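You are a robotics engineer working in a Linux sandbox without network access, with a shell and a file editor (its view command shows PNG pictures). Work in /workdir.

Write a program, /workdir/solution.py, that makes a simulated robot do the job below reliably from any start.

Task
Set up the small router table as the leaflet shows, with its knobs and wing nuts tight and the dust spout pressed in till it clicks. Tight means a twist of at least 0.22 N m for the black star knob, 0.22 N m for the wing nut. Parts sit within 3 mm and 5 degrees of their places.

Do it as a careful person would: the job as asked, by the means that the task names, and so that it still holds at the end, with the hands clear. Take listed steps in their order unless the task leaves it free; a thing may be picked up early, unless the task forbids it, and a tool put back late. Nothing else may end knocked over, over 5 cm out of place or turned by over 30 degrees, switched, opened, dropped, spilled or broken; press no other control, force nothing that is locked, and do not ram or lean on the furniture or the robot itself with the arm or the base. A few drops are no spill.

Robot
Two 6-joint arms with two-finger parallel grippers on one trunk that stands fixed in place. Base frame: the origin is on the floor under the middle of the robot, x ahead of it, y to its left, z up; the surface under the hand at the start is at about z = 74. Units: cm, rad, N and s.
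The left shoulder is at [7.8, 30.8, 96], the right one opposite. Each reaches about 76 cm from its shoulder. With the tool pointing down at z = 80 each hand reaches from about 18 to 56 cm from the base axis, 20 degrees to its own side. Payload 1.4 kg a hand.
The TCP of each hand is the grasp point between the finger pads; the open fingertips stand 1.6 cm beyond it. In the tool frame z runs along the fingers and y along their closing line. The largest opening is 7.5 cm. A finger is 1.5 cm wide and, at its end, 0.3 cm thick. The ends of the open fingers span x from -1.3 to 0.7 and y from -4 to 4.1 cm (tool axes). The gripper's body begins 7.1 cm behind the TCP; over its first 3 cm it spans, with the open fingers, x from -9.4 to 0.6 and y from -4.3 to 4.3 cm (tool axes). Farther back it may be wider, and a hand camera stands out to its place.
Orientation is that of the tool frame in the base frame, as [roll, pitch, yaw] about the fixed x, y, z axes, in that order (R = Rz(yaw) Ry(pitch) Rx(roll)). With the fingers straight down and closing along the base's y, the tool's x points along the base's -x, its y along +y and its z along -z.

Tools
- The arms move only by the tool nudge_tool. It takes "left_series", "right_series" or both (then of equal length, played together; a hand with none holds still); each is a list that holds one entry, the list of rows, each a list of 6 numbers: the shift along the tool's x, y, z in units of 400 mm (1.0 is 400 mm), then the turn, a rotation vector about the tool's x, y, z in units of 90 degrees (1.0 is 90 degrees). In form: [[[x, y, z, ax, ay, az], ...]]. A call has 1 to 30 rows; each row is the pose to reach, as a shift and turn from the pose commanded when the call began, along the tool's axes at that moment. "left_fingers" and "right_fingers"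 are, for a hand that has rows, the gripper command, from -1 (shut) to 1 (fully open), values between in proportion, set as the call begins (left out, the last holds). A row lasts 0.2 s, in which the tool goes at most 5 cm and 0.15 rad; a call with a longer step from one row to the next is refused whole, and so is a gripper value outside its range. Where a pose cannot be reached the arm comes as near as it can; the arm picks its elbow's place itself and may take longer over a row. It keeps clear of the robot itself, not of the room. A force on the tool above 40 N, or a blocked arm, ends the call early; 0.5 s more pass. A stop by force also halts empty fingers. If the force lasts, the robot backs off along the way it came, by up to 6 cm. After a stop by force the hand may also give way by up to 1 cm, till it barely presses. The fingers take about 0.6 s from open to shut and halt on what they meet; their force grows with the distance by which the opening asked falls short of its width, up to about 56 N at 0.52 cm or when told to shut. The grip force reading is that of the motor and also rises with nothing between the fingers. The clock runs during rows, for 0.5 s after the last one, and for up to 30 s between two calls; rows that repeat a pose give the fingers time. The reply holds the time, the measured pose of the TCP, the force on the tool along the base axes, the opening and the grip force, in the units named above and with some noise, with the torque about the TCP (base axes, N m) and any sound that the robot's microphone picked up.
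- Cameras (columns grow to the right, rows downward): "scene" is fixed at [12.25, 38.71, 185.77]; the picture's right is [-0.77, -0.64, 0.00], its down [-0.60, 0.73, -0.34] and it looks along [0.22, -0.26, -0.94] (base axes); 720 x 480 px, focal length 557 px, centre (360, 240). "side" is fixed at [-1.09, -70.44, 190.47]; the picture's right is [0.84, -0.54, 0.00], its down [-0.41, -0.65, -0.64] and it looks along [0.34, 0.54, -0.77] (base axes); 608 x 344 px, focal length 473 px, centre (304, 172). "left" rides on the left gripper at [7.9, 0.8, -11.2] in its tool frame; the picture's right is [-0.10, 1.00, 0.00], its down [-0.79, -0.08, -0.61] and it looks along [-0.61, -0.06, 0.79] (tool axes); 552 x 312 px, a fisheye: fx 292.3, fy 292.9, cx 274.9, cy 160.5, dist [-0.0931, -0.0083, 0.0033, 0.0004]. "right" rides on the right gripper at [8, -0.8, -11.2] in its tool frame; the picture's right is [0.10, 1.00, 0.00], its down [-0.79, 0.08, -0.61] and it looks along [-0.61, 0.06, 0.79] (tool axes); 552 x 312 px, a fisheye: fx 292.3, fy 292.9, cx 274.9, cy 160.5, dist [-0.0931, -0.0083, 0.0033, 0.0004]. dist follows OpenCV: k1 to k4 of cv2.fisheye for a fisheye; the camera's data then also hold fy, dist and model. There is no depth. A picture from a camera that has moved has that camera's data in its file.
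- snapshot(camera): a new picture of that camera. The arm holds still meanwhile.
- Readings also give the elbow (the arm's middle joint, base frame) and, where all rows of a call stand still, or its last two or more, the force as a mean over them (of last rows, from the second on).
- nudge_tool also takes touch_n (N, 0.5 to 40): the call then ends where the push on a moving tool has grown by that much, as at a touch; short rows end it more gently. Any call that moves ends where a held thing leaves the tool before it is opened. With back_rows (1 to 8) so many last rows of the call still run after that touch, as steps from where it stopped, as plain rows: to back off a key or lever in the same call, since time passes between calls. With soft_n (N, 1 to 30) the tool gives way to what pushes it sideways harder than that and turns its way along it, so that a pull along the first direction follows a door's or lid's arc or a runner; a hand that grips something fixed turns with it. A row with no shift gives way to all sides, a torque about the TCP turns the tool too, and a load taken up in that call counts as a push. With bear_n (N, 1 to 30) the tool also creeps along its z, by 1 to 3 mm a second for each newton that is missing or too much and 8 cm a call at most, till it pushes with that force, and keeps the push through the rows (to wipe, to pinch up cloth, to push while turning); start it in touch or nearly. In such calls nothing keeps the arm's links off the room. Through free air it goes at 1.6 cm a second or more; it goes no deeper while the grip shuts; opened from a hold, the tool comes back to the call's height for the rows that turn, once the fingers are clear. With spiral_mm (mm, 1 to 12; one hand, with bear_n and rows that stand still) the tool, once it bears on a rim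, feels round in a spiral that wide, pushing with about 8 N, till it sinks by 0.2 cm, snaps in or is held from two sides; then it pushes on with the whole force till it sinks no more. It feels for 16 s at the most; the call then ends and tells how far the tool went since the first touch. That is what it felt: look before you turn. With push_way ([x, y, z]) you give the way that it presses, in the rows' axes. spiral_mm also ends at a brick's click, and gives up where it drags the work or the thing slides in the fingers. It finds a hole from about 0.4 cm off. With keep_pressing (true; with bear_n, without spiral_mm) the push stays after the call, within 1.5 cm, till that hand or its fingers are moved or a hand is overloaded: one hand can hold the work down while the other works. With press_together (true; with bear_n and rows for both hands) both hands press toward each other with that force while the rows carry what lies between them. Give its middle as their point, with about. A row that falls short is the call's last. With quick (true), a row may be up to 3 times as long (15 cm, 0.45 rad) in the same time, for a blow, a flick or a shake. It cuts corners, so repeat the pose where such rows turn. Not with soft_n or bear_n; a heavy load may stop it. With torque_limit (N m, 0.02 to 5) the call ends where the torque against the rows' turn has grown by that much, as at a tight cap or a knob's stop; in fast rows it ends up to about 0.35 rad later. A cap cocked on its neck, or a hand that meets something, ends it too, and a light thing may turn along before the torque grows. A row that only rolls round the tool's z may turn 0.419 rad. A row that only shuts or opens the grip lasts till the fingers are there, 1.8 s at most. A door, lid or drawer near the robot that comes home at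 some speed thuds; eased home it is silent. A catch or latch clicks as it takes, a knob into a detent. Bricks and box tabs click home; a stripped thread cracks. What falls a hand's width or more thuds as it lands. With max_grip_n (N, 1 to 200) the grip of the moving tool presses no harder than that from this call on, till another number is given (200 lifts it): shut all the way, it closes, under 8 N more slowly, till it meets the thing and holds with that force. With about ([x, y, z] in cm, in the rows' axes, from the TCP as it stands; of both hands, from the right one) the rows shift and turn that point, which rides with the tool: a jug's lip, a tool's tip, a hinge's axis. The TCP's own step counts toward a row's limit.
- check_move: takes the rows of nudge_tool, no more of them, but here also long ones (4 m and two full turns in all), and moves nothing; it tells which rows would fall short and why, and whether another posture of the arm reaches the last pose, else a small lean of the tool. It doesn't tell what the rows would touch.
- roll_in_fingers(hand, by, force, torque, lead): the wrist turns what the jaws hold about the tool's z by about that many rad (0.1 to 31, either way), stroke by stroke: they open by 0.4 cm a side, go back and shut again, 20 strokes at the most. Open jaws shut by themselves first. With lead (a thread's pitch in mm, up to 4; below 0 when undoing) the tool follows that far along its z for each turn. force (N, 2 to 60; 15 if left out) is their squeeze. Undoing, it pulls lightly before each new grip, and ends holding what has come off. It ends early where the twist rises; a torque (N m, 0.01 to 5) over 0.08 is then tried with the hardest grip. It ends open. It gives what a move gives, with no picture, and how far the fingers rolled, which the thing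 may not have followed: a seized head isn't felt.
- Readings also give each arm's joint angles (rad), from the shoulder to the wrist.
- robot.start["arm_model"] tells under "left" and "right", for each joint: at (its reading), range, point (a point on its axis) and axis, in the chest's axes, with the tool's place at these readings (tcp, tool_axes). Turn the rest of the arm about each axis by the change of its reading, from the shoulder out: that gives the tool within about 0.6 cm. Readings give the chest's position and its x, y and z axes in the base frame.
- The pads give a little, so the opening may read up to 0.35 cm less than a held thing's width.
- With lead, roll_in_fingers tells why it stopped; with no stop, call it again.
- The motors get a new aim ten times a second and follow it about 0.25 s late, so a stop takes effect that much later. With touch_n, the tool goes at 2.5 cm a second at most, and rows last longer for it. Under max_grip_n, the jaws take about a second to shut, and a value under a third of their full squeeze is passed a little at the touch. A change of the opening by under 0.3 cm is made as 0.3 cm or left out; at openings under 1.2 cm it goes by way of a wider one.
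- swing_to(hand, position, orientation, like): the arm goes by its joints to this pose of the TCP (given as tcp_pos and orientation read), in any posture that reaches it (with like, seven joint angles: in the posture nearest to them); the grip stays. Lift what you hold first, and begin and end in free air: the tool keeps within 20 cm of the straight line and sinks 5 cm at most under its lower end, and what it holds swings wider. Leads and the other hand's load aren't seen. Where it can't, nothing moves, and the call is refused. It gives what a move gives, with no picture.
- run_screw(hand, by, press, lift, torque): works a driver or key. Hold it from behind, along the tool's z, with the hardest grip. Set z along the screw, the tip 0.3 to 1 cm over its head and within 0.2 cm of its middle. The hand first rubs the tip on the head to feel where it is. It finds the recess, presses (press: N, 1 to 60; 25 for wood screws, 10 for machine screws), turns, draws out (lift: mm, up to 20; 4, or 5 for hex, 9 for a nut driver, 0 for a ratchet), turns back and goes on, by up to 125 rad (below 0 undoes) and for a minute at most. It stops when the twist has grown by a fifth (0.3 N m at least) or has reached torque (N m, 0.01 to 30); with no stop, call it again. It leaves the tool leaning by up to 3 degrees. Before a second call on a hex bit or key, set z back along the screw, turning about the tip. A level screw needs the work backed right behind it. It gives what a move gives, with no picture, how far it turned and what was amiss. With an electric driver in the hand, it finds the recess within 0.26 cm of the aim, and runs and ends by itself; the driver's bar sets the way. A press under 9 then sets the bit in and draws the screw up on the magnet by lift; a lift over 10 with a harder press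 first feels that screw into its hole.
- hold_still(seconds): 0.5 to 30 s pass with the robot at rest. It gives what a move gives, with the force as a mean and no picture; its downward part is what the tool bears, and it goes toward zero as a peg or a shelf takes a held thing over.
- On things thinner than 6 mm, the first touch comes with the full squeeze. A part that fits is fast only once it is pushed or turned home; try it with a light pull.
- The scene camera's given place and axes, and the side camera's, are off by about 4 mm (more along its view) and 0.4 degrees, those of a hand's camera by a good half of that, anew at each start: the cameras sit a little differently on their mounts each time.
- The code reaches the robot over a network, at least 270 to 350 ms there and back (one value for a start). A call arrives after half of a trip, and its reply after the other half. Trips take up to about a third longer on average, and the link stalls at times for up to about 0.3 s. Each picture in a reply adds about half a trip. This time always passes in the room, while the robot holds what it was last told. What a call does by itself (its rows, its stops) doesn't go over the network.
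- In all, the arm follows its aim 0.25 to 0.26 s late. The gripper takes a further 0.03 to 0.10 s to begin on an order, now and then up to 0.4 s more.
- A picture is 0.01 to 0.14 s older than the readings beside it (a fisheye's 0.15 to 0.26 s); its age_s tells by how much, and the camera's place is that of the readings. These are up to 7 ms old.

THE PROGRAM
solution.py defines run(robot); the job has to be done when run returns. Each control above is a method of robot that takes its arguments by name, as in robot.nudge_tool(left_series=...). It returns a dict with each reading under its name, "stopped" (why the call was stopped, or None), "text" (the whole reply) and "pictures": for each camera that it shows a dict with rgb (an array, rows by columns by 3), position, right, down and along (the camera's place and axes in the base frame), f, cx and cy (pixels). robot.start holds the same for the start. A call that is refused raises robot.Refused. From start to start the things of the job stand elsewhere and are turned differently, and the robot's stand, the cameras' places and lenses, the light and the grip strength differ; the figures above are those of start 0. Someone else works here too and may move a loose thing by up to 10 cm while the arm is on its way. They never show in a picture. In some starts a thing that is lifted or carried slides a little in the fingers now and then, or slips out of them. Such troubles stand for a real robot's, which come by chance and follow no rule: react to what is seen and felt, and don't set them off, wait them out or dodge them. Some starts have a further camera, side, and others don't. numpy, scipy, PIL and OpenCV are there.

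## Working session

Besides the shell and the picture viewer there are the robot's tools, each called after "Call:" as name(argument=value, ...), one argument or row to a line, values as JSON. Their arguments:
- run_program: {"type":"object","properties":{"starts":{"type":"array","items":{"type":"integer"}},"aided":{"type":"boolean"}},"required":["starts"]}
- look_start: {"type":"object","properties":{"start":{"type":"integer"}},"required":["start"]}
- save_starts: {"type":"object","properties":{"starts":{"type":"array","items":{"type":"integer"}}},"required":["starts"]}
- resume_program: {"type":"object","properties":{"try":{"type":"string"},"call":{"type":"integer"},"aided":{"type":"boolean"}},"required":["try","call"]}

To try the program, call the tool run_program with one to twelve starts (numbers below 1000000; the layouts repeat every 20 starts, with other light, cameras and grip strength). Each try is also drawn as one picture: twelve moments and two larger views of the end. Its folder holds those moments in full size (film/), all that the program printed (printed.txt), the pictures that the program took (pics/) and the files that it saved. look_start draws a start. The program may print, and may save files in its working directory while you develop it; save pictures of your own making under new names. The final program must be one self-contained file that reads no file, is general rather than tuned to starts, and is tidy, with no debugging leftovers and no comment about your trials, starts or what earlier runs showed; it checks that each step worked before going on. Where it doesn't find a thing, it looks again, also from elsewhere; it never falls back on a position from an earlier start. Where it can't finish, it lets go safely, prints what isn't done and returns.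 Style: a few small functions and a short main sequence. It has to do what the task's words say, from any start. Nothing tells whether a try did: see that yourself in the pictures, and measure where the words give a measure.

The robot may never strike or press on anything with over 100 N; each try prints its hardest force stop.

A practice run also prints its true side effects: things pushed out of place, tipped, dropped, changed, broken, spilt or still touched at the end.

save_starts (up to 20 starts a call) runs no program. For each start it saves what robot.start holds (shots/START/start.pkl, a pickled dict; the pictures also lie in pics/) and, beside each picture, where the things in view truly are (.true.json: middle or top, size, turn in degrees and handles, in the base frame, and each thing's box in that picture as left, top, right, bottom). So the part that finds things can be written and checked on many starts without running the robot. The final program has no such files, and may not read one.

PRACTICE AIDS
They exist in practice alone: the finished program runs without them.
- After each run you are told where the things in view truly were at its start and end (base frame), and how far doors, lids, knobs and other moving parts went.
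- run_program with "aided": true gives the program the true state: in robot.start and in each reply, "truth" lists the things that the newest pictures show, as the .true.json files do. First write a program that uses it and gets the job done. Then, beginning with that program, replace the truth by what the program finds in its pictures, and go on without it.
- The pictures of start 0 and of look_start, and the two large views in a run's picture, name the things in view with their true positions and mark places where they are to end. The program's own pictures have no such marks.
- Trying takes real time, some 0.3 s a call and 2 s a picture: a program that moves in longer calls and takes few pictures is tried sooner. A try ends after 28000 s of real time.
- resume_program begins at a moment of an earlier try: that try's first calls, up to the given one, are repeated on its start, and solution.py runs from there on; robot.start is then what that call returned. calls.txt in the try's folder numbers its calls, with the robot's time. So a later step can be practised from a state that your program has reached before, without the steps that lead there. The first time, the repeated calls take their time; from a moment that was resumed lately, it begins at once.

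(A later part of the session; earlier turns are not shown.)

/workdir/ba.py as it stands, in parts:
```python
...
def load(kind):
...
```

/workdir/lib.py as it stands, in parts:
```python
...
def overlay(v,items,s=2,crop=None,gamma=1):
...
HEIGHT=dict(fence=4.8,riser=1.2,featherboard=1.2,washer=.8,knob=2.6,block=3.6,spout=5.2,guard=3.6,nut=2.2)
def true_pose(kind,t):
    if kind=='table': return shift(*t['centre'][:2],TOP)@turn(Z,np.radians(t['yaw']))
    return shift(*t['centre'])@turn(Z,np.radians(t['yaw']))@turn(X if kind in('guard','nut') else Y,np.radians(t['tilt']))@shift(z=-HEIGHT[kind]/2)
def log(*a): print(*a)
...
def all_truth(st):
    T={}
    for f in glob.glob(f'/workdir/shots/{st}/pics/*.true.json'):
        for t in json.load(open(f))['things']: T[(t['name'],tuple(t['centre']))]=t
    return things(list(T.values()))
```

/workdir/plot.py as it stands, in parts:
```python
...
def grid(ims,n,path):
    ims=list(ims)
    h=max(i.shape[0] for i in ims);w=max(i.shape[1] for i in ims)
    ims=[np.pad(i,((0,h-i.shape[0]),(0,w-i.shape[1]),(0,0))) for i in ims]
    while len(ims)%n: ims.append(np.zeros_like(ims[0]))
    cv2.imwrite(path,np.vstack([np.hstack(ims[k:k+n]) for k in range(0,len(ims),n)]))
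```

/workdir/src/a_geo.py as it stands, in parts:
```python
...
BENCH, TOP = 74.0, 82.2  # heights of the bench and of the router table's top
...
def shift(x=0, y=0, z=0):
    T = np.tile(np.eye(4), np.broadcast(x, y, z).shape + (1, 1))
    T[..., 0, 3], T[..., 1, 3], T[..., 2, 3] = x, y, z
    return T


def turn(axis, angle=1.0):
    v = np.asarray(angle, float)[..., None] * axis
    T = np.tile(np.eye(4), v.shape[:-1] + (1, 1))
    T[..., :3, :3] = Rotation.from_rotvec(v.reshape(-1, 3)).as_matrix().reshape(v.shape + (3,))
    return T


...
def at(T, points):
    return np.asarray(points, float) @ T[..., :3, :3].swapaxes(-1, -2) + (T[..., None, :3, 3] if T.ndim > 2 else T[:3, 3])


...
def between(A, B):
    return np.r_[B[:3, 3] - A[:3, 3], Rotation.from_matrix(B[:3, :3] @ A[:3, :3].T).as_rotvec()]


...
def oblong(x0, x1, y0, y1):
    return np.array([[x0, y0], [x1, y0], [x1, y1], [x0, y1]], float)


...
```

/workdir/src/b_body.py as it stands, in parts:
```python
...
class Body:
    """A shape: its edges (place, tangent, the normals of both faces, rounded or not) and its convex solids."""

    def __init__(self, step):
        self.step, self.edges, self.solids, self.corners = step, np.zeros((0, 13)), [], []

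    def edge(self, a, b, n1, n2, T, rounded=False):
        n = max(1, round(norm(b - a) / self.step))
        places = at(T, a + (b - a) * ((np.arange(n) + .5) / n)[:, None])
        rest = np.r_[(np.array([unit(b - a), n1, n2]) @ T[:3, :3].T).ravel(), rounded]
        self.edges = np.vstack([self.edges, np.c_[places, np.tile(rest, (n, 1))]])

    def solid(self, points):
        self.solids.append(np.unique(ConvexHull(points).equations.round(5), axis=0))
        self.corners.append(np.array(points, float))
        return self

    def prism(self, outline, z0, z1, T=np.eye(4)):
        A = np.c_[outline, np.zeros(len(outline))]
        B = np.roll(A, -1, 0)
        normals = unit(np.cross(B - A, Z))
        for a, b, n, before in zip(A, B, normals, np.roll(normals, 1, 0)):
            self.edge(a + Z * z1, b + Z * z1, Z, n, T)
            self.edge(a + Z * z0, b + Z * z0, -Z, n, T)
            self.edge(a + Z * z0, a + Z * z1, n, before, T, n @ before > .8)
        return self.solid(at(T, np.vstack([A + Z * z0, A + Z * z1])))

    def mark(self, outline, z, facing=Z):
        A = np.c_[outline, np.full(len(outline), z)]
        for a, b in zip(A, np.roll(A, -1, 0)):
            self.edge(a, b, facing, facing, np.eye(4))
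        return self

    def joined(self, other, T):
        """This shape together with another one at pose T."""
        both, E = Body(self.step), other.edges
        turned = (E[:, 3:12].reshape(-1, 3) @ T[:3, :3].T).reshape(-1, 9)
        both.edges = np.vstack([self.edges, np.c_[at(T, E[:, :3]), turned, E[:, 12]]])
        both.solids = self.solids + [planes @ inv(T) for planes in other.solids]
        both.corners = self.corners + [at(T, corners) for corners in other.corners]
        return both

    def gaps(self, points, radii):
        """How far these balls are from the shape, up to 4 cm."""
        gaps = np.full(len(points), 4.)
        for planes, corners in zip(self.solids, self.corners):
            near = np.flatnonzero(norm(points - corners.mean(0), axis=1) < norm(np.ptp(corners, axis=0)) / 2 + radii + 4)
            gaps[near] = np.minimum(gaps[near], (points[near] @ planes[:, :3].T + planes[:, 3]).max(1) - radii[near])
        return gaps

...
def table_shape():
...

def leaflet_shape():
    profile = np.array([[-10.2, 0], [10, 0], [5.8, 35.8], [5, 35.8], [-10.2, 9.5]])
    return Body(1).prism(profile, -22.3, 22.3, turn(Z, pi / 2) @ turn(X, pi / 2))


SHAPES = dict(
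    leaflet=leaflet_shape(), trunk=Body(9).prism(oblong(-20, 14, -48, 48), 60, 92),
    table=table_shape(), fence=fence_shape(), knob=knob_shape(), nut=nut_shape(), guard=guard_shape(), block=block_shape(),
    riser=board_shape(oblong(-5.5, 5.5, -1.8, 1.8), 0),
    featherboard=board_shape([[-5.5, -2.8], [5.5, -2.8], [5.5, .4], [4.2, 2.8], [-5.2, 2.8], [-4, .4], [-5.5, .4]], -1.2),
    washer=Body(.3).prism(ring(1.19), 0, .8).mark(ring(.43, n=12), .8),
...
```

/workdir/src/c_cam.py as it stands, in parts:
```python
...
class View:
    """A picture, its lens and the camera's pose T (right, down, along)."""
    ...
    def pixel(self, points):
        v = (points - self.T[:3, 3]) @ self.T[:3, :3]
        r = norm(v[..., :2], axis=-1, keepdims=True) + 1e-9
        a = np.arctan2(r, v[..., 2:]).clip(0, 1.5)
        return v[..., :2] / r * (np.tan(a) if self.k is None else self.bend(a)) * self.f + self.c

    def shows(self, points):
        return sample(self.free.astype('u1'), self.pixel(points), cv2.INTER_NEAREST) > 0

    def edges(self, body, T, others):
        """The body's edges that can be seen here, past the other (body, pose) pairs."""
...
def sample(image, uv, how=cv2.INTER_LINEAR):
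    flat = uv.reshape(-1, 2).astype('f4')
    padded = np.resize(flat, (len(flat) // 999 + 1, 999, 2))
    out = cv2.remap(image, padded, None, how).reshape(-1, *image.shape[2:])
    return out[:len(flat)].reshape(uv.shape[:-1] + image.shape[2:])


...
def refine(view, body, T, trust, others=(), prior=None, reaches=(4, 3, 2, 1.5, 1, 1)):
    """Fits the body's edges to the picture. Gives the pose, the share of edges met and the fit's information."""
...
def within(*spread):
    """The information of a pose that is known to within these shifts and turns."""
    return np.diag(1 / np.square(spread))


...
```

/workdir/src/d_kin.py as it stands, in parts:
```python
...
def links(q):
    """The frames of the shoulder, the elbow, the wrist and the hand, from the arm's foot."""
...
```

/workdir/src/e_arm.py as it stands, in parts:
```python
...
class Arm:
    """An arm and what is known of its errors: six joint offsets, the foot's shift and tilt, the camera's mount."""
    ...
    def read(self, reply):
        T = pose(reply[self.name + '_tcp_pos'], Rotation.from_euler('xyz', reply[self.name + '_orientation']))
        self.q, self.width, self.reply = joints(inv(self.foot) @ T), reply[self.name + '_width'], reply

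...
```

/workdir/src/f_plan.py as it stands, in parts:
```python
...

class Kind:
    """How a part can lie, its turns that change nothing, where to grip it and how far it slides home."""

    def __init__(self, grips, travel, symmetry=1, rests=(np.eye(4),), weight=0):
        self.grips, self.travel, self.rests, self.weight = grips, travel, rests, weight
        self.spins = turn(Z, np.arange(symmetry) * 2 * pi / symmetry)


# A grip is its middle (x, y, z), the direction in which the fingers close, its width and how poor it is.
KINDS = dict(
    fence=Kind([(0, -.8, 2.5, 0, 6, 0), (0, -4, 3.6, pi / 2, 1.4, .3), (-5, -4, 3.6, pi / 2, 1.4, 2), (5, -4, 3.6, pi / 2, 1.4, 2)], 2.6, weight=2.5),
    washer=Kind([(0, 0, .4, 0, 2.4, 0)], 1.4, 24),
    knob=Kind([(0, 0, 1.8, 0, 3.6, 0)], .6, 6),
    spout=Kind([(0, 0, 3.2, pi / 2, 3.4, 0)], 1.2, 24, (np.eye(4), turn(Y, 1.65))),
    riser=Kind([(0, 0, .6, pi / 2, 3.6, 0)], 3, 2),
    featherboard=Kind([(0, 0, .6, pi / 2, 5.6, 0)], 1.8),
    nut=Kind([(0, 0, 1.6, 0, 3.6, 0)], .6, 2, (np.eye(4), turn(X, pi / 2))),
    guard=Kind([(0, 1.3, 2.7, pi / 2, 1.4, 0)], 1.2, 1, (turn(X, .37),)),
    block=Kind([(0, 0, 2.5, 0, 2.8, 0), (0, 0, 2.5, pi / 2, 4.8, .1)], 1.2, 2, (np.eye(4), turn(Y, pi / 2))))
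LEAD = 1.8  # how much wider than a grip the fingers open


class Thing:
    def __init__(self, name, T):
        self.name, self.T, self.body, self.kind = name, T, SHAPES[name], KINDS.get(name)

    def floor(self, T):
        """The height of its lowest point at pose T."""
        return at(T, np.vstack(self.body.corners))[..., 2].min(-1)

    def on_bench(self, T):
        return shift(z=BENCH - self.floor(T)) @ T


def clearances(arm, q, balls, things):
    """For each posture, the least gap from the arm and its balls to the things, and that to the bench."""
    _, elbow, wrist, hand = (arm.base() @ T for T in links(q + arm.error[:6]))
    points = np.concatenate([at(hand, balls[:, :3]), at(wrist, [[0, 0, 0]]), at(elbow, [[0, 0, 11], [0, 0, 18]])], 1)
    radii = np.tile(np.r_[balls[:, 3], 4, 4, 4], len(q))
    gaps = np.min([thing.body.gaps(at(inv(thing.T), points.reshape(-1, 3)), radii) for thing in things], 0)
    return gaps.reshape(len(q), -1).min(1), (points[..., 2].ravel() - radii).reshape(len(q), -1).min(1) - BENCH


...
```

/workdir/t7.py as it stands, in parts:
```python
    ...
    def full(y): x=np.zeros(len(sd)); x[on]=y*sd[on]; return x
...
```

View /workdir/view/a.png

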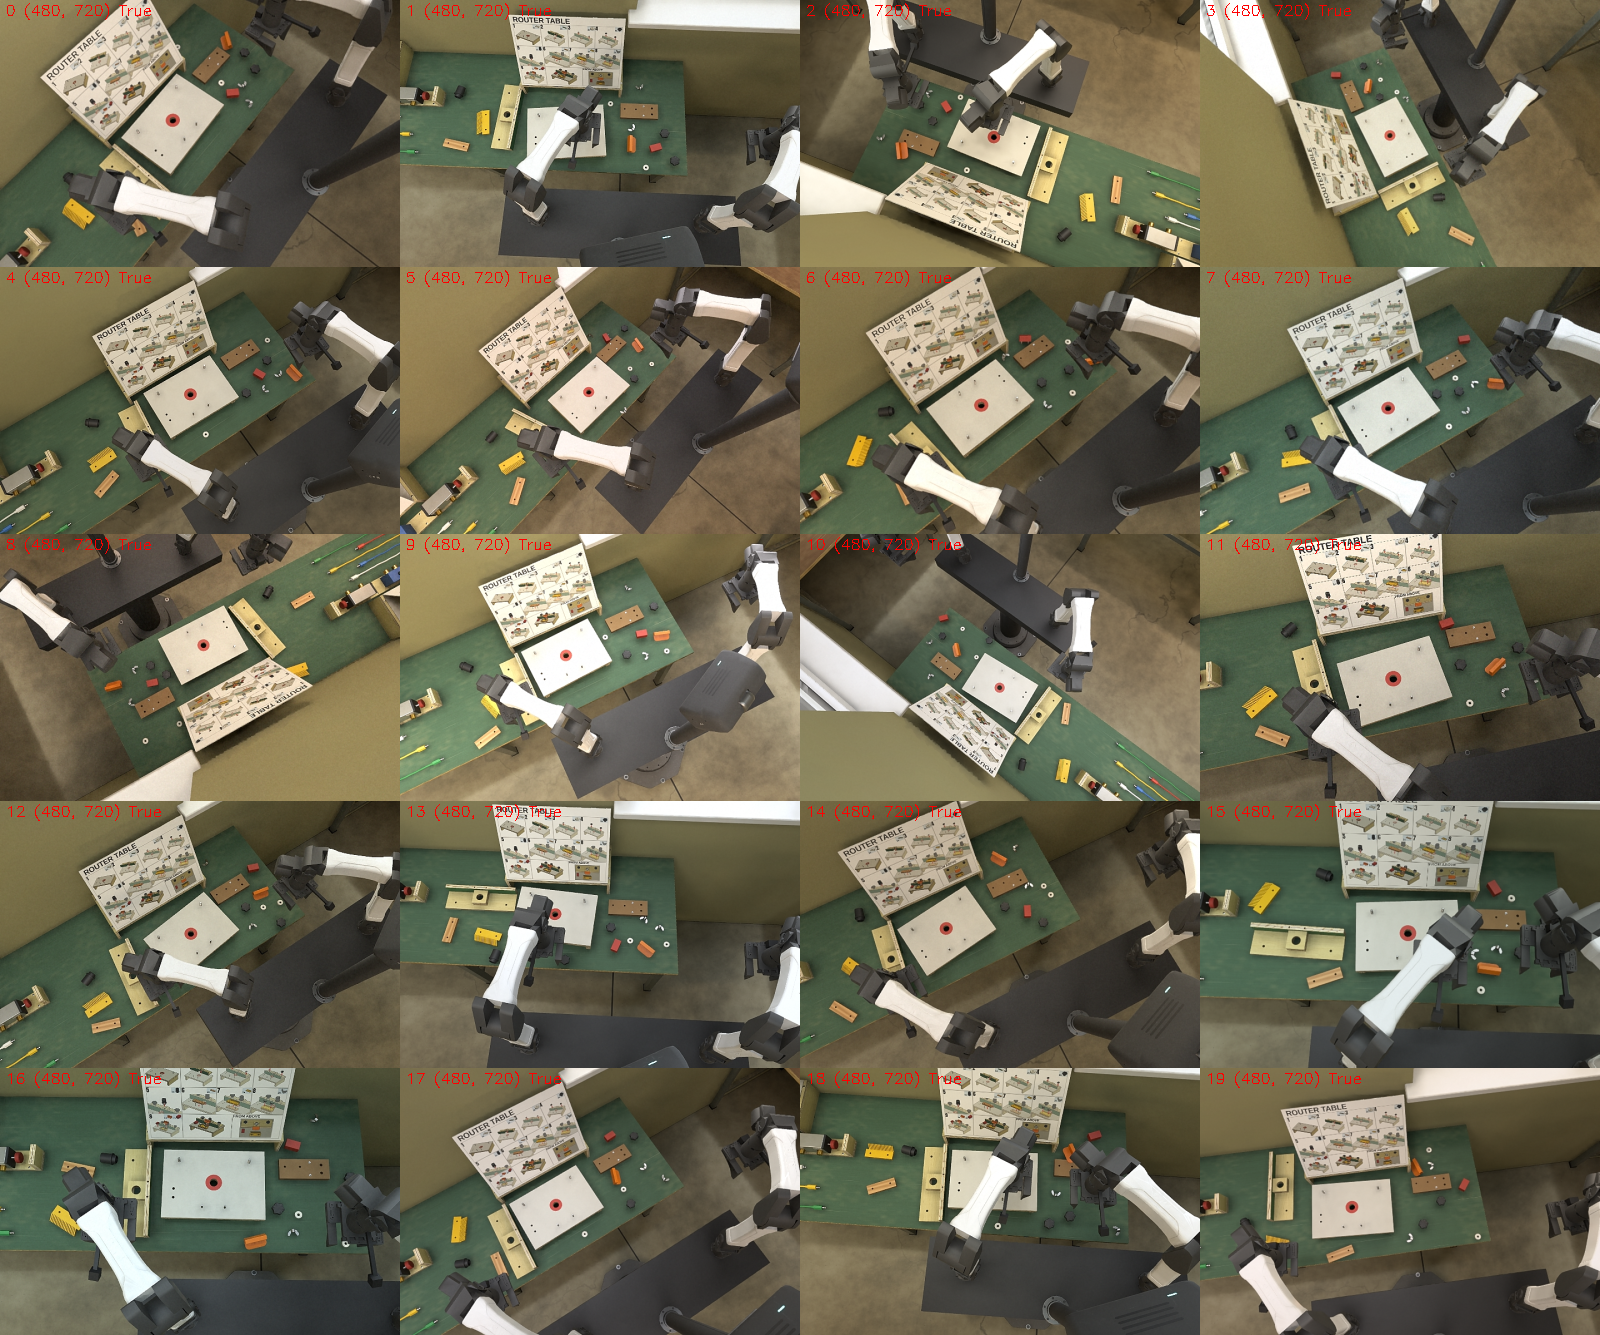

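```bash
cd /workdir; cat > t17.py <<'E'
from lib import *
out,cams=pickle.load(open('colours.pkl','rb'))
for n,L in out.items():
    A=np.vstack([l[np.random.randint(len(l),size=200)] for l in L]); F=np.c_[A[:,0]-A[:,1],A[:,2]-A[:,1],A[:,1]]
    print(n.ljust(13),*[np.percentile(F[:,k],[5,25,50,75,95]) for k in range(3)])
for st in range(20):
    tr=all_truth(st); t=tr['table'][0]; c=np.array(t['centre'][:2])
    P=np.array([x['centre'][:2] for n,ts in tr.items() if n in HEIGHT for x in ts])
    print(st,c,t['yaw'],'parts x',P[:,0].min(),P[:,0].max(),'y',P[:,1].min(),P[:,1].max(),len(P),[ (n,ts[0]['centre'][:2]) for n,ts in tr.items() if n not in HEIGHT and n!='table'][:3])
E
python3 t17.py; python3 - <<'E'
import pickle
L=pickle.load(open('/workdir/runs/006_start1/log.pkl','rb'))
print(type(L),len(L),[type(x) for x in L],len(L[1]),L[1][0].keys() if isinstance(L[1][0],dict) else [type(x) for x in L[1][0]])
E
ls runs/006_start1/pics | head -8; ls runs/006_start1/pics | wc -l; ls runs/009_start1/pics | wc -l
```

```text
table         [0.19 0.23 0.24 0.25 0.3 ] [-0.09  0.15  0.16  0.18  0.24] [-0.39  0.65  0.78  0.82  0.95]
fence         [-0.07  0.23  0.28  0.3   0.31] [-0.23 -0.12 -0.08  0.12  0.24] [-0.56  0.34  0.65  0.76  0.93]
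guard         [0.39 0.69 0.76 0.82 0.88] [-1.25 -0.8  -0.49 -0.26  0.07] [-0.49 -0.13  0.07  0.21  0.37]
block         [0.28 0.86 0.96 1.01 1.16] [-0.11  0.04  0.09  0.12  0.18] [-1.02 -0.42 -0.22 -0.13  0.02]
riser         [0.28 0.42 0.45 0.47 0.5 ] [-0.28 -0.2  -0.15 -0.11  0.01] [-0.27  0.42  0.5   0.58  0.66]
featherboard  [0.24 0.37 0.42 0.44 0.47] [-1.38 -1.05 -0.85 -0.63  0.15] [-0.13  0.45  0.61  0.7   0.78]
washer        [0.19 0.21 0.23 0.24 0.26] [0.09 0.15 0.17 0.19 0.23] [-0.33  0.47  0.69  0.82  0.91]
spout         [0.09 0.18 0.22 0.23 0.26] [0.02 0.12 0.17 0.2  0.23] [-1.31 -0.79 -0.56 -0.35 -0.05]
knob          [0.1  0.18 0.21 0.22 0.24] [0.06 0.16 0.2  0.22 0.25] [-0.92 -0.48 -0.34 -0.26 -0.17]
nut           [0.09 0.16 0.19 0.21 0.24] [0.03 0.12 0.17 0.2  0.24] [-0.39  0.02  0.31  0.58  0.85]
bench         [-0.03 -0.01  0.    0.02  0.05] [-0.05 -0.02 -0.    0.01  0.04] [-0.36 -0.11 -0.    0.08  0.18]
0 [46.2 12.2] -87.0 parts x 30.5 69.5 y -31.2 57.8 12 []
1 [40.1 22.8] -84.0 parts x 27.7 64.8 y -23.3 73.0 12 [('leaflet', [69.3, 22.0])]
2 [35.3 16.8] -92.0 parts x 22.3 61.8 y -29.5 71.4 12 [('leaflet', [64.3, 17.0])]
3 [48.6 16.2] -87.0 parts x 32.8 60.9 y -26.9 69.0 12 []
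4 [51.5 16.6] -91.0 parts x 36.1 65.9 y -27.6 63.2 12 []
5 [46.9 14.6] -91.0 parts x 30.4 72.1 y -27.3 66.8 12 []
6 [50.3 14.7] 91.0 parts x 34.4 72.5 y -34.1 58.3 12 []
7 [49.9 24.1] -87.0 parts x 34.2 63.9 y -21.1 68.2 12 []
8 [46.4 17.2] -91.0 parts x 38.0 76.0 y -25.7 68.6 12 []
9 [45.7 23.7] -88.0 parts x 30.4 66.5 y -22.9 67.3 12 []
10 [49.6 27.5] -84.0 parts x 32.4 73.1 y -21.4 77.8 12 []
11 [44.8 32.2] -84.0 parts x 33.8 72.4 y -14.9 77.5 12 []
12 [42.3 28.5] -83.0 parts x 27.7 69.6 y -13.1 75.6 12 []
13 [55.  26.7] -95.0 parts x 38.3 63.8 y -19.4 71.3 12 []
14 [48.9 28.2] -82.0 parts x 35.5 72.3 y -17.6 78.5 12 []
15 [44.7 17.5] -87.0 parts x 29.4 67.3 y -27.9 66.6 12 [('leaflet', [69.3, 17.0])]
16 [45.5 22.3] -91.0 parts x 28.2 71.4 y -23.1 70.1 12 []
17 [54.5 14.5] -89.0 parts x 39.7 72.4 y -33.3 58.9 12 []
18 [39.  23.4] -88.0 parts x 23.1 61.8 y -24.2 69.8 12 [('leaflet', [64.3, 22.0])]
19 [49.7 26. ] -93.0 parts x 32.4 73.8 y -23.8 71.4 12 []
<class 'tuple'> 3 [<class 'list'>, <class 'list'>, <class 'list'>] 51 dict_keys(['tag', 'h', 'pic', 'p', 'R', 'q', 'cq', 'truth'])
000_left.json
000_left.png
000_right.json
000_right.png
000_scene.json
000_scene.png
000_side.json
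000_side.png
110
70
```

```bash
cd /workdir; cp -r src src_old; python3 - <<'E'
import re
b=open('src/b_body.py').read()
b=b.replace('''def leaflet_shape():
    profile = np.array([[-10.2, 0], [10, 0], [5.8, 35.8], [5, 35.8], [-10.2, 9.5]])
    return Body(1).prism(profile, -22.3, 22.3, turn(Z, pi / 2) @ turn(X, pi / 2))
''','''def leaflet_shape():
    profile = np.array([[-10.2, 0], [10, 0], [5.8, 35.8], [5, 35.8], [-10.2, 9.5]])
    body = Body(1).mark(oblong(-21, 21, 0, 30.6), 0, shift(0, -9.6, 9) @ turn(X, pi / 3))
    return body.solid([(x, y, z) for x in (-22.3, 22.3) for y, z in profile])
''')
b=b.replace('''    def mark(self, outline, z, facing=Z):
        A = np.c_[outline, np.full(len(outline), z)]
        for a, b in zip(A, np.roll(A, -1, 0)):
            self.edge(a, b, facing, facing, np.eye(4))
        return self
''','''    def mark(self, outline, z, T=np.eye(4)):
        A = np.c_[outline, np.full(len(outline), z)]
        for a, b in zip(A, np.roll(A, -1, 0)):
            self.edge(a, b, Z, Z, T)
        return self
''')
open('src/b_body.py','w').write(b)
E
cat > /tmp/lf.py <<'E'
exec(open('/workdir/lib.py').read())
out,cams=pickle.load(open('colours.pkl','rb'))
ims=[]
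for st in (1,2,15,18):
    S=pickle.load(open(f'shots/{st}/start.pkl','rb')); tr=all_truth(st); t=tr['leaflet'][0]
    for c in ('scene','side'):
        v=View(S['pictures'][c]); v.T=cams[st,c]; T=shift(*t['centre'][:2],BENCH)@turn(Z,np.radians(t['yaw']))
        b=SHAPES['leaflet']; im=v.rgb[:,:,::-1].astype('u1').copy()
        for u in v.pixel(at(T,b.edges[:,:3])): cv2.circle(im,tuple(u.round().astype(int)),1,(255,0,255),-1)
        for u in v.pixel(at(T,b.corners[0])): cv2.circle(im,tuple(u.round().astype(int)),3,(0,0,255),-1)
        ims.append(cv2.resize(im,(480,int(480*im.shape[0]/im.shape[1]))))
grid(ims,4,'view/a.png')
E
python3 /tmp/lf.py
```

```text
(no output)
```

View /workdir/view/a.png

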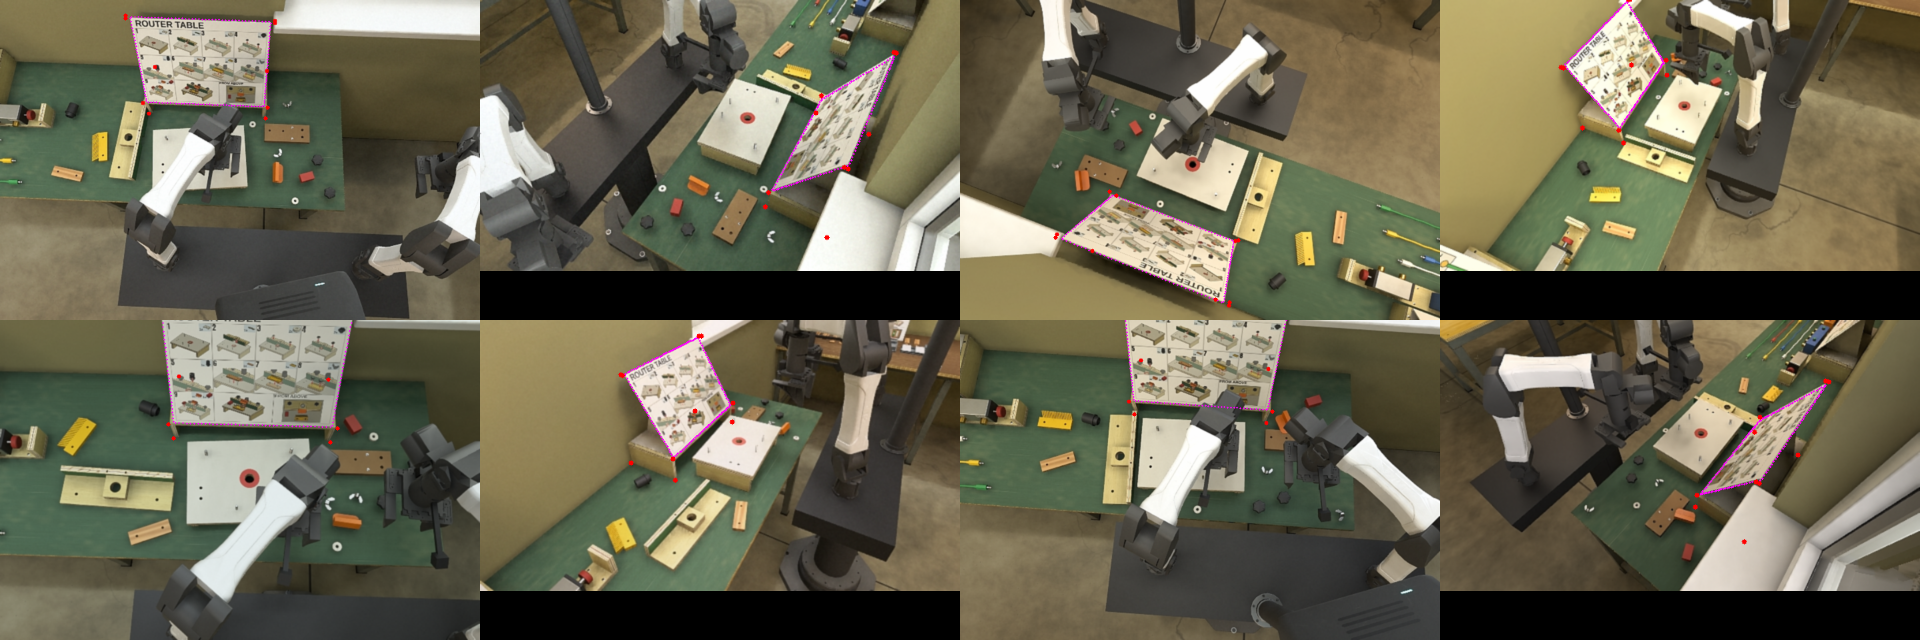

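```bash
cd /workdir; python3 - <<'E'
b=open('src/b_body.py').read()
b=b.replace('''    """A shape: its edges (place, tangent, the normals of both faces, rounded or not) and its convex solids."""

    def __init__(self, step):
        self.step, self.edges, self.solids, self.corners = step, np.zeros((0, 13)), [], []
''','''    """A shape: its edges (place, tangent, the normals of both faces, rounded or not), the patches that bear
    its colour, and its convex solids, by their planes and by their corners."""

    def __init__(self, step):
        self.step, self.edges, self.patches, self.solids, self.corners = step, np.zeros((0, 13)), [], [], []
''')
b=b.replace('''        return self.solid(at(T, np.vstack([A + Z * z0, A + Z * z1])))
''','''        self.patches.append(at(T, np.vstack([A + Z * z0, A + Z * z1])))
        return self.solid(self.patches[-1])
''')
b=b.replace('''            self.edge(a, b, Z, Z, T)
        return self
''','''            self.edge(a, b, Z, Z, T)
        self.patches.append(at(T, A))
        return self
''')
b=b.replace('''        both.solids = self.solids + [''','''        both.patches, both.solids = self.patches, self.solids + [''')
b=b.replace('''    def gaps(self, points, radii):''','''    def on_bench(self, T):
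        """The pose T, raised or lowered onto the bench."""
        return shift(z=BENCH - self.floor(T)) @ T

    def floor(self, T):
        return at(T, np.vstack(self.corners))[..., 2].min(-1)

    def middle(self, T):
        points = np.vstack(self.patches)
        return T[..., :3, :3] @ (points.min(0) + points.max(0)) / 2 + T[..., :3, 3]

    def gaps(self, points, radii):''')
b=b.replace("    table=table_shape(),","    rack=Body(.5).prism(oblong(-8.4, 8.4, -3.4, 3.4), 0, 1.2),\n    table=table_shape(),")
open('src/b_body.py','w').write(b)
f=open('src/f_plan.py').read()
i=f.index('class Kind'); j=f.index('def clearances')
f=f[:i]+'''class Kind:
    """A kind of thing: its colour, its turns that change nothing, how it can lie, and where to grip it."""

    def __init__(self, colour, symmetry, rests=(), grips=(), count=1, travel=0, weight=0):
        self.colour, self.grips, self.count, self.travel, self.weight = np.array(colour), grips, count, travel, weight
        self.spins = turn(Z, np.arange(symmetry) * 2 * pi / symmetry)
        self.rests = [turn(*rest) for rest in rests or [(X, 0)]]

    def lying(self, step, rests=None):
        """The ways in which it can lie, turned in steps of this angle."""
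        return np.array([turn(Z, yaw) @ rest for rest in self.rests[:rests]
                         for yaw in np.arange(0, 6.28 / (len(self.spins) if abs(rest[2, 2]) > .999 else 1), step)])


# A colour is log(red / green), log(blue / green) and log(green), less the bench's, then how far each may stray.
# A grip is its middle (x, y, z), the direction in which the fingers close, its width and how poor it is.
WHITE, BLACK = (.23, .16, .8, .13, .15, .5), (.22, .18, -.6, .12, .15, .65)
KINDS = dict(
    table=Kind(WHITE, 1), leaflet=Kind((.25, .05, .7, .16, .25, .55), 1), rack=Kind((.45, -.1, .05, .18, .22, .4), 2),
    fence=Kind((.29, -.1, .55, .13, .2, .65), 1, travel=2.6, weight=2.5, grips=[
        (0, -.8, 2.5, 0, 6, 0), (0, -4, 3.6, pi / 2, 1.4, .3), (-5, -4, 3.6, pi / 2, 1.4, 2), (5, -4, 3.6, pi / 2, 1.4, 2)]),
    washer=Kind(WHITE, 24, grips=[(0, 0, .4, 0, 2.4, 0)], count=2, travel=1.4),
    knob=Kind(BLACK, 6, [(X, 0), (X, pi), (X, 1)], [(0, 0, 1.8, 0, 3.6, 0)], count=2, travel=.7),
    spout=Kind(BLACK, 24, [(Y, 0), (Y, 1.65), (Y, pi)], [(0, 0, 3.2, pi / 2, 3.4, 0)], travel=1.2),
    riser=Kind((.46, -.15, .45, .16, .22, .45), 2, grips=[(0, 0, .6, pi / 2, 3.6, 0)], travel=3),
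    featherboard=Kind((.42, -.9, .5, .25, .6, .6), 1, grips=[(0, 0, .6, pi / 2, 5.6, 0)], travel=1.8),
    nut=Kind((.21, .17, .4, .11, .15, .7), 2, [(X, 0), (X, pi / 2)], [(0, 0, 1.6, 0, 3.6, 0)], count=2, travel=.6),
    guard=Kind((.8, -.65, 0, .28, .6, .7), 1, [(X, .37), (X, -pi / 2), (X, 2.46)], [(0, 1.3, 2.7, pi / 2, 1.4, 0)], travel=1.2),
    block=Kind((1, .08, -.3, .45, .22, .7), 2, [(Y, pi / 2), (Y, .8), (Y, 0), (Y, pi), (X, pi / 2)],
               [(0, 0, 2.5, 0, 2.8, 0), (0, 0, 2.5, pi / 2, 4.8, .1)], travel=1.2))
LEAD = 1.8  # how much wider than a grip the fingers open


class Thing:
    def __init__(self, name, T, score=1):
        self.name, self.T, self.score, self.body, self.kind = name, T, score, SHAPES[name], KINDS.get(name)

    def middle(self):
        return self.body.middle(self.T)

    def gaps(self, points, radii=0):
        flat = at(inv(self.T), points.reshape(-1, 3))
        return self.body.gaps(flat, np.broadcast_to(radii, points.shape[:-1]).ravel()).reshape(points.shape[:-1])


'''+f[j:]
open('src/f_plan.py','w').write(f)
E
cat > src/g_find.py <<'E'


# ---------------------------------------------------------------- finding things

def tints(view):
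    """Each pixel's colour against the bench's, and where the bench shows."""
    logs = np.log(view.rgb + 8) @ np.array([[1, 0, 0], [-1, -1, 1], [0, 1, 0]], 'f4')
    green = view.free & (logs[..., 0] < -.08) & (logs[..., 1] < -.05)
    return logs - np.median(logs[green] if green.any() else 0, 0), green


def plane(z, cell):
    return np.dstack(np.meshgrid(np.arange(-10, 115, cell), np.arange(-75, 125, cell), z))


def bench_outline(view):
    points = plane(BENCH, .5)
    green = sample(tints(view)[1].astype('u1'), view.pixel(points), cv2.INTER_NEAREST)
    return cv2.convexHull(points[cv2.morphologyEx(green, cv2.MORPH_OPEN, np.ones((9, 9))) > 0][:, :2].astype('f4'))


def inside(outline, points):
    return np.array([cv2.pointPolygonTest(outline, (float(x), float(y)), True) for x, y, *_ in points])


def blank(view, corners, margin=2):
    """Leaves a convex thing's picture out of the view."""
    mask = np.zeros(view.free.shape, 'u1')
    outline = view.pixel(np.linspace(corners[:, None], corners, 5).reshape(-1, 3))
    cv2.fillConvexPoly(mask, cv2.convexHull(outline.clip(-9e3, 9e3).astype('i4')), 1)
    view.free = view.free & (cv2.dilate(mask, np.ones((2 * margin + 1,) * 2)) == 0)


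def outline_match(window, eye, body, T, cell):
    """How well the body's outline, as seen from eye, fits a window on the plane through its middle. Gives score and shift."""
    middle, mask = body.middle(T), np.zeros((52, 52), 'u1')
    for patch in body.patches:
        rays = at(T, patch) - eye
        points = eye + rays * (middle[2] - eye[2]) / rays[:, 2:] - middle
        cv2.fillConvexPoly(mask, cv2.convexHull(((points[:, :2] / cell + 26) * 8).clip(-9e3, 9e3).astype('i4')), 1, cv2.LINE_8, 3)
    rim = cv2.dilate(mask, np.ones((7, 7))) - mask
    (fill, seen), (spill, around) = ([cv2.matchTemplate(layer, m.astype('f4'), cv2.TM_CCORR) / (m.sum() + 1) for layer in window]
                                     for m in (mask, rim))
    scores = fill / np.maximum(seen, .75) * (1 - spill / np.maximum(around, .75) - .5 * (.75 - around).clip(0))
    _, score, _, corner = cv2.minMaxLoc(scores)
    return score, shift(*(np.array(corner) - len(scores) // 2) * cell)


def candidates(view, name, bench):
    """Things of this kind that the view may show on the bench: found by colour and outline, fitted by their edges."""
    body, kind, eye, found = SHAPES[name], KINDS[name], view.T[:3, 3], []
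    like = view.free / (1 + (((tints(view)[0] - kind.colour[:3]) / kind.colour[3:]) ** 2).sum(-1) ** 3)
    lying, cell = body.on_bench(kind.lying(pi / 18)), norm(np.ptp(np.vstack(body.patches), axis=0)) / 36
    points = plane(body.middle(lying[0])[2], cell)
    layers = [np.pad(sample(layer.astype('f4'), view.pixel(points)), 38) for layer in (like, view.free)]
    soft = cv2.GaussianBlur(layers[0], (0, 0), 7)[38:-38, 38:-38]
    peaks = np.argwhere((soft == cv2.dilate(soft, np.ones((15, 15)))) & (soft > .1))
    for row, column in peaks[inside(bench, points[tuple(peaks.T)]) > -.5]:
        window, ray = [layer[row:row + 76, column:column + 76] for layer in layers], points[row, column] - eye
        matches = []
        for T in lying:
            T = shift(*(eye + ray * (body.middle(T)[2] - eye[2]) / ray[2] - body.middle(T))) @ T
            score, step = outline_match(window, eye, body, T, cell)
            matches.append((score, step @ T))
        fits = []
        for score, T in sorted(matches, key=lambda match: -match[0])[:8]:
            if score > .25:
                T, share, _ = refine(view, body, T, within(.5, .5, .15, .02, .02, .1), reaches=(3, 2, 1.5, 1))
                fits.append(Thing(name, T, score * (.3 + .7 * share)))
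                fits[-1].dev = score, share  #dev
        found += sorted(fits, key=lambda fit: -fit.score)[:1]
    return found


def find(view, names, bench):
    """The things of these names (one name for each) that the view shows."""
    found, names = [], list(names)
    for thing in sorted((c for name in set(names) for c in candidates(view, name, bench)), key=lambda c: -c.score):
        taken = any(min(other.gaps(thing.middle()), thing.gaps(other.middle())) < .2 for other in found if other.name != 'rack')
        if thing.score > .2 and thing.name in names and not taken:
            names.remove(thing.name)
            found.append(thing)
    return found
E
cat > t18.py <<'E'
exec(open('lib.py').read())
import types,time
def armmask(v,arm):
    sh,el,wr,hand=(arm.foot@T for T in links(arm.q))
    cube=np.array([(x,y,z) for x in (-1,1) for y in (-1,1) for z in (-1,1)],float)
    for T,lo,hi in ((sh,(-4,-5,-9),(4,5,30)),(el,(-8,-4,-3),(4,4,28)),(hand,(-10,-5,-26),(2,5,2)),(hand,(0,-2.5,-16),(10,2.5,-9))):
        blank(v,at(T,np.where(cube>0,hi,lo)))
ims=[]
for st in map(int,sys.argv[2:]):
    S=pickle.load(open(f'shots/{st}/start.pkl','rb')); tr=all_truth(st); t0=time.time()
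    v=View(S['pictures'][sys.argv[1]])
    for h in ('left','right'): armmask(v,Arm(types.SimpleNamespace(start=S),h))
    bench=bench_outline(v); big=find(v,['table','leaflet'],bench); s=f'{st}: '
    for t in big:
        s+=f"{t.name} {t.T[:2,3]} {np.degrees(np.arctan2(t.T[1,0],t.T[0,0])):.0f} {np.array(t.dev)} "
        blank(v,at(t.T,t.body.corners[0]),0)
    print(s,'true',tr['table'][0]['centre'][:2],tr['table'][0]['yaw'])
    F=find(v,['rack']+[n for n,k in KINDS.items() if k.grips for _ in range(k.count)],bench); s='    '
    for f in F:
        if f.name=='rack': s+=f'rack {f.score:.2f} '; continue
        c=at(f.T,[0,0,HEIGHT[f.name]/2]); t=min(tr[f.name],key=lambda t:norm(c-t['centre'])); e=norm(c-t['centre'])
        ang=min(norm(between(true_pose(f.name,t)@sp,f.T)[3:]) for sp in f.kind.spins)
        s+=f"{f.name[:4]} {f.score:.2f}"+(f' FALSE{c[:2].round()}' if e>2.5 else f' ang{np.degrees(ang):.0f}' if ang>.3 else '')+' '
    for n,ts in tr.items():
        for t in ts:
            if n in HEIGHT and not any(f.name==n and norm(at(f.T,[0,0,HEIGHT[n]/2])-t['centre'])<2.5 for f in F): s+=f" MISS {n}{'' if v.shows(np.array(t['centre'])) else '(hid)'}"
    print(s,f'{time.time()-t0:.0f}s')
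    im=overlay(v,[(f.body,f.T) for f in F+big],1); cv2.polylines(im,[v.pixel(np.c_[bench[:,0],np.full(len(bench),BENCH)]).astype('i4')],True,(255,255,255)); cv2.imwrite(f'view/f{st}.png',im)
E
python3 t18.py scene 0 1 2 3
```

```text
0: table [46.62 12.09] -87 [0.72 0.9 ]  true [46.2, 12.2] -87.0
    guar 0.78 bloc 0.75 feat 0.74 rack 0.72 wash 0.70 nut 0.64 nut 0.60 knob 0.55 ang58 knob 0.47 ang180 wash 0.39 FALSE[68. 10.] spou 0.31 FALSE[ 38. -27.] rise 0.26 FALSE[ 52. -16.]  MISS fence(hid) MISS riser(hid) MISS washer MISS spout(hid) 8s
1: table [85.34 35.22] 90 [0.52 0.44]  true [40.1, 22.8] -84.0
    rise 0.80 rack 0.76 feat 0.76 wash 0.75 guar 0.69 wash 0.69 bloc 0.66 nut 0.64 fenc 0.64 nut 0.62 knob 0.59 ang57 knob 0.58 ang58 spou 0.56  10s
2: table [35.52 16.82] -92 [0.77 0.93] leaflet [64.12 17.38] -90 [0.71 0.  ]  true [35.3, 16.8] -92.0
    bloc 0.76 rise 0.74 rack 0.73 wash 0.72 feat 0.58 spou 0.57 guar 0.57 nut 0.56 knob 0.52 ang59 wash 0.43 nut 0.43 FALSE[39. 38.] knob 0.28 FALSE[ 37. -31.]  MISS fence MISS knob(hid) MISS nut(hid) 7s
3: table [49.89 16.82] -87 [0.87 0.96] leaflet [75.67 18.83] -90 [0.77 0.  ]  true [48.6, 16.2] -87.0
    rack 0.81 rise 0.77 fenc 0.72 wash 0.68 bloc 0.64 nut 0.63 wash 0.63 nut 0.58 spou 0.54 knob 0.43 ang59 feat 0.40 knob 0.39 ang60 guar 0.38  5s
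```

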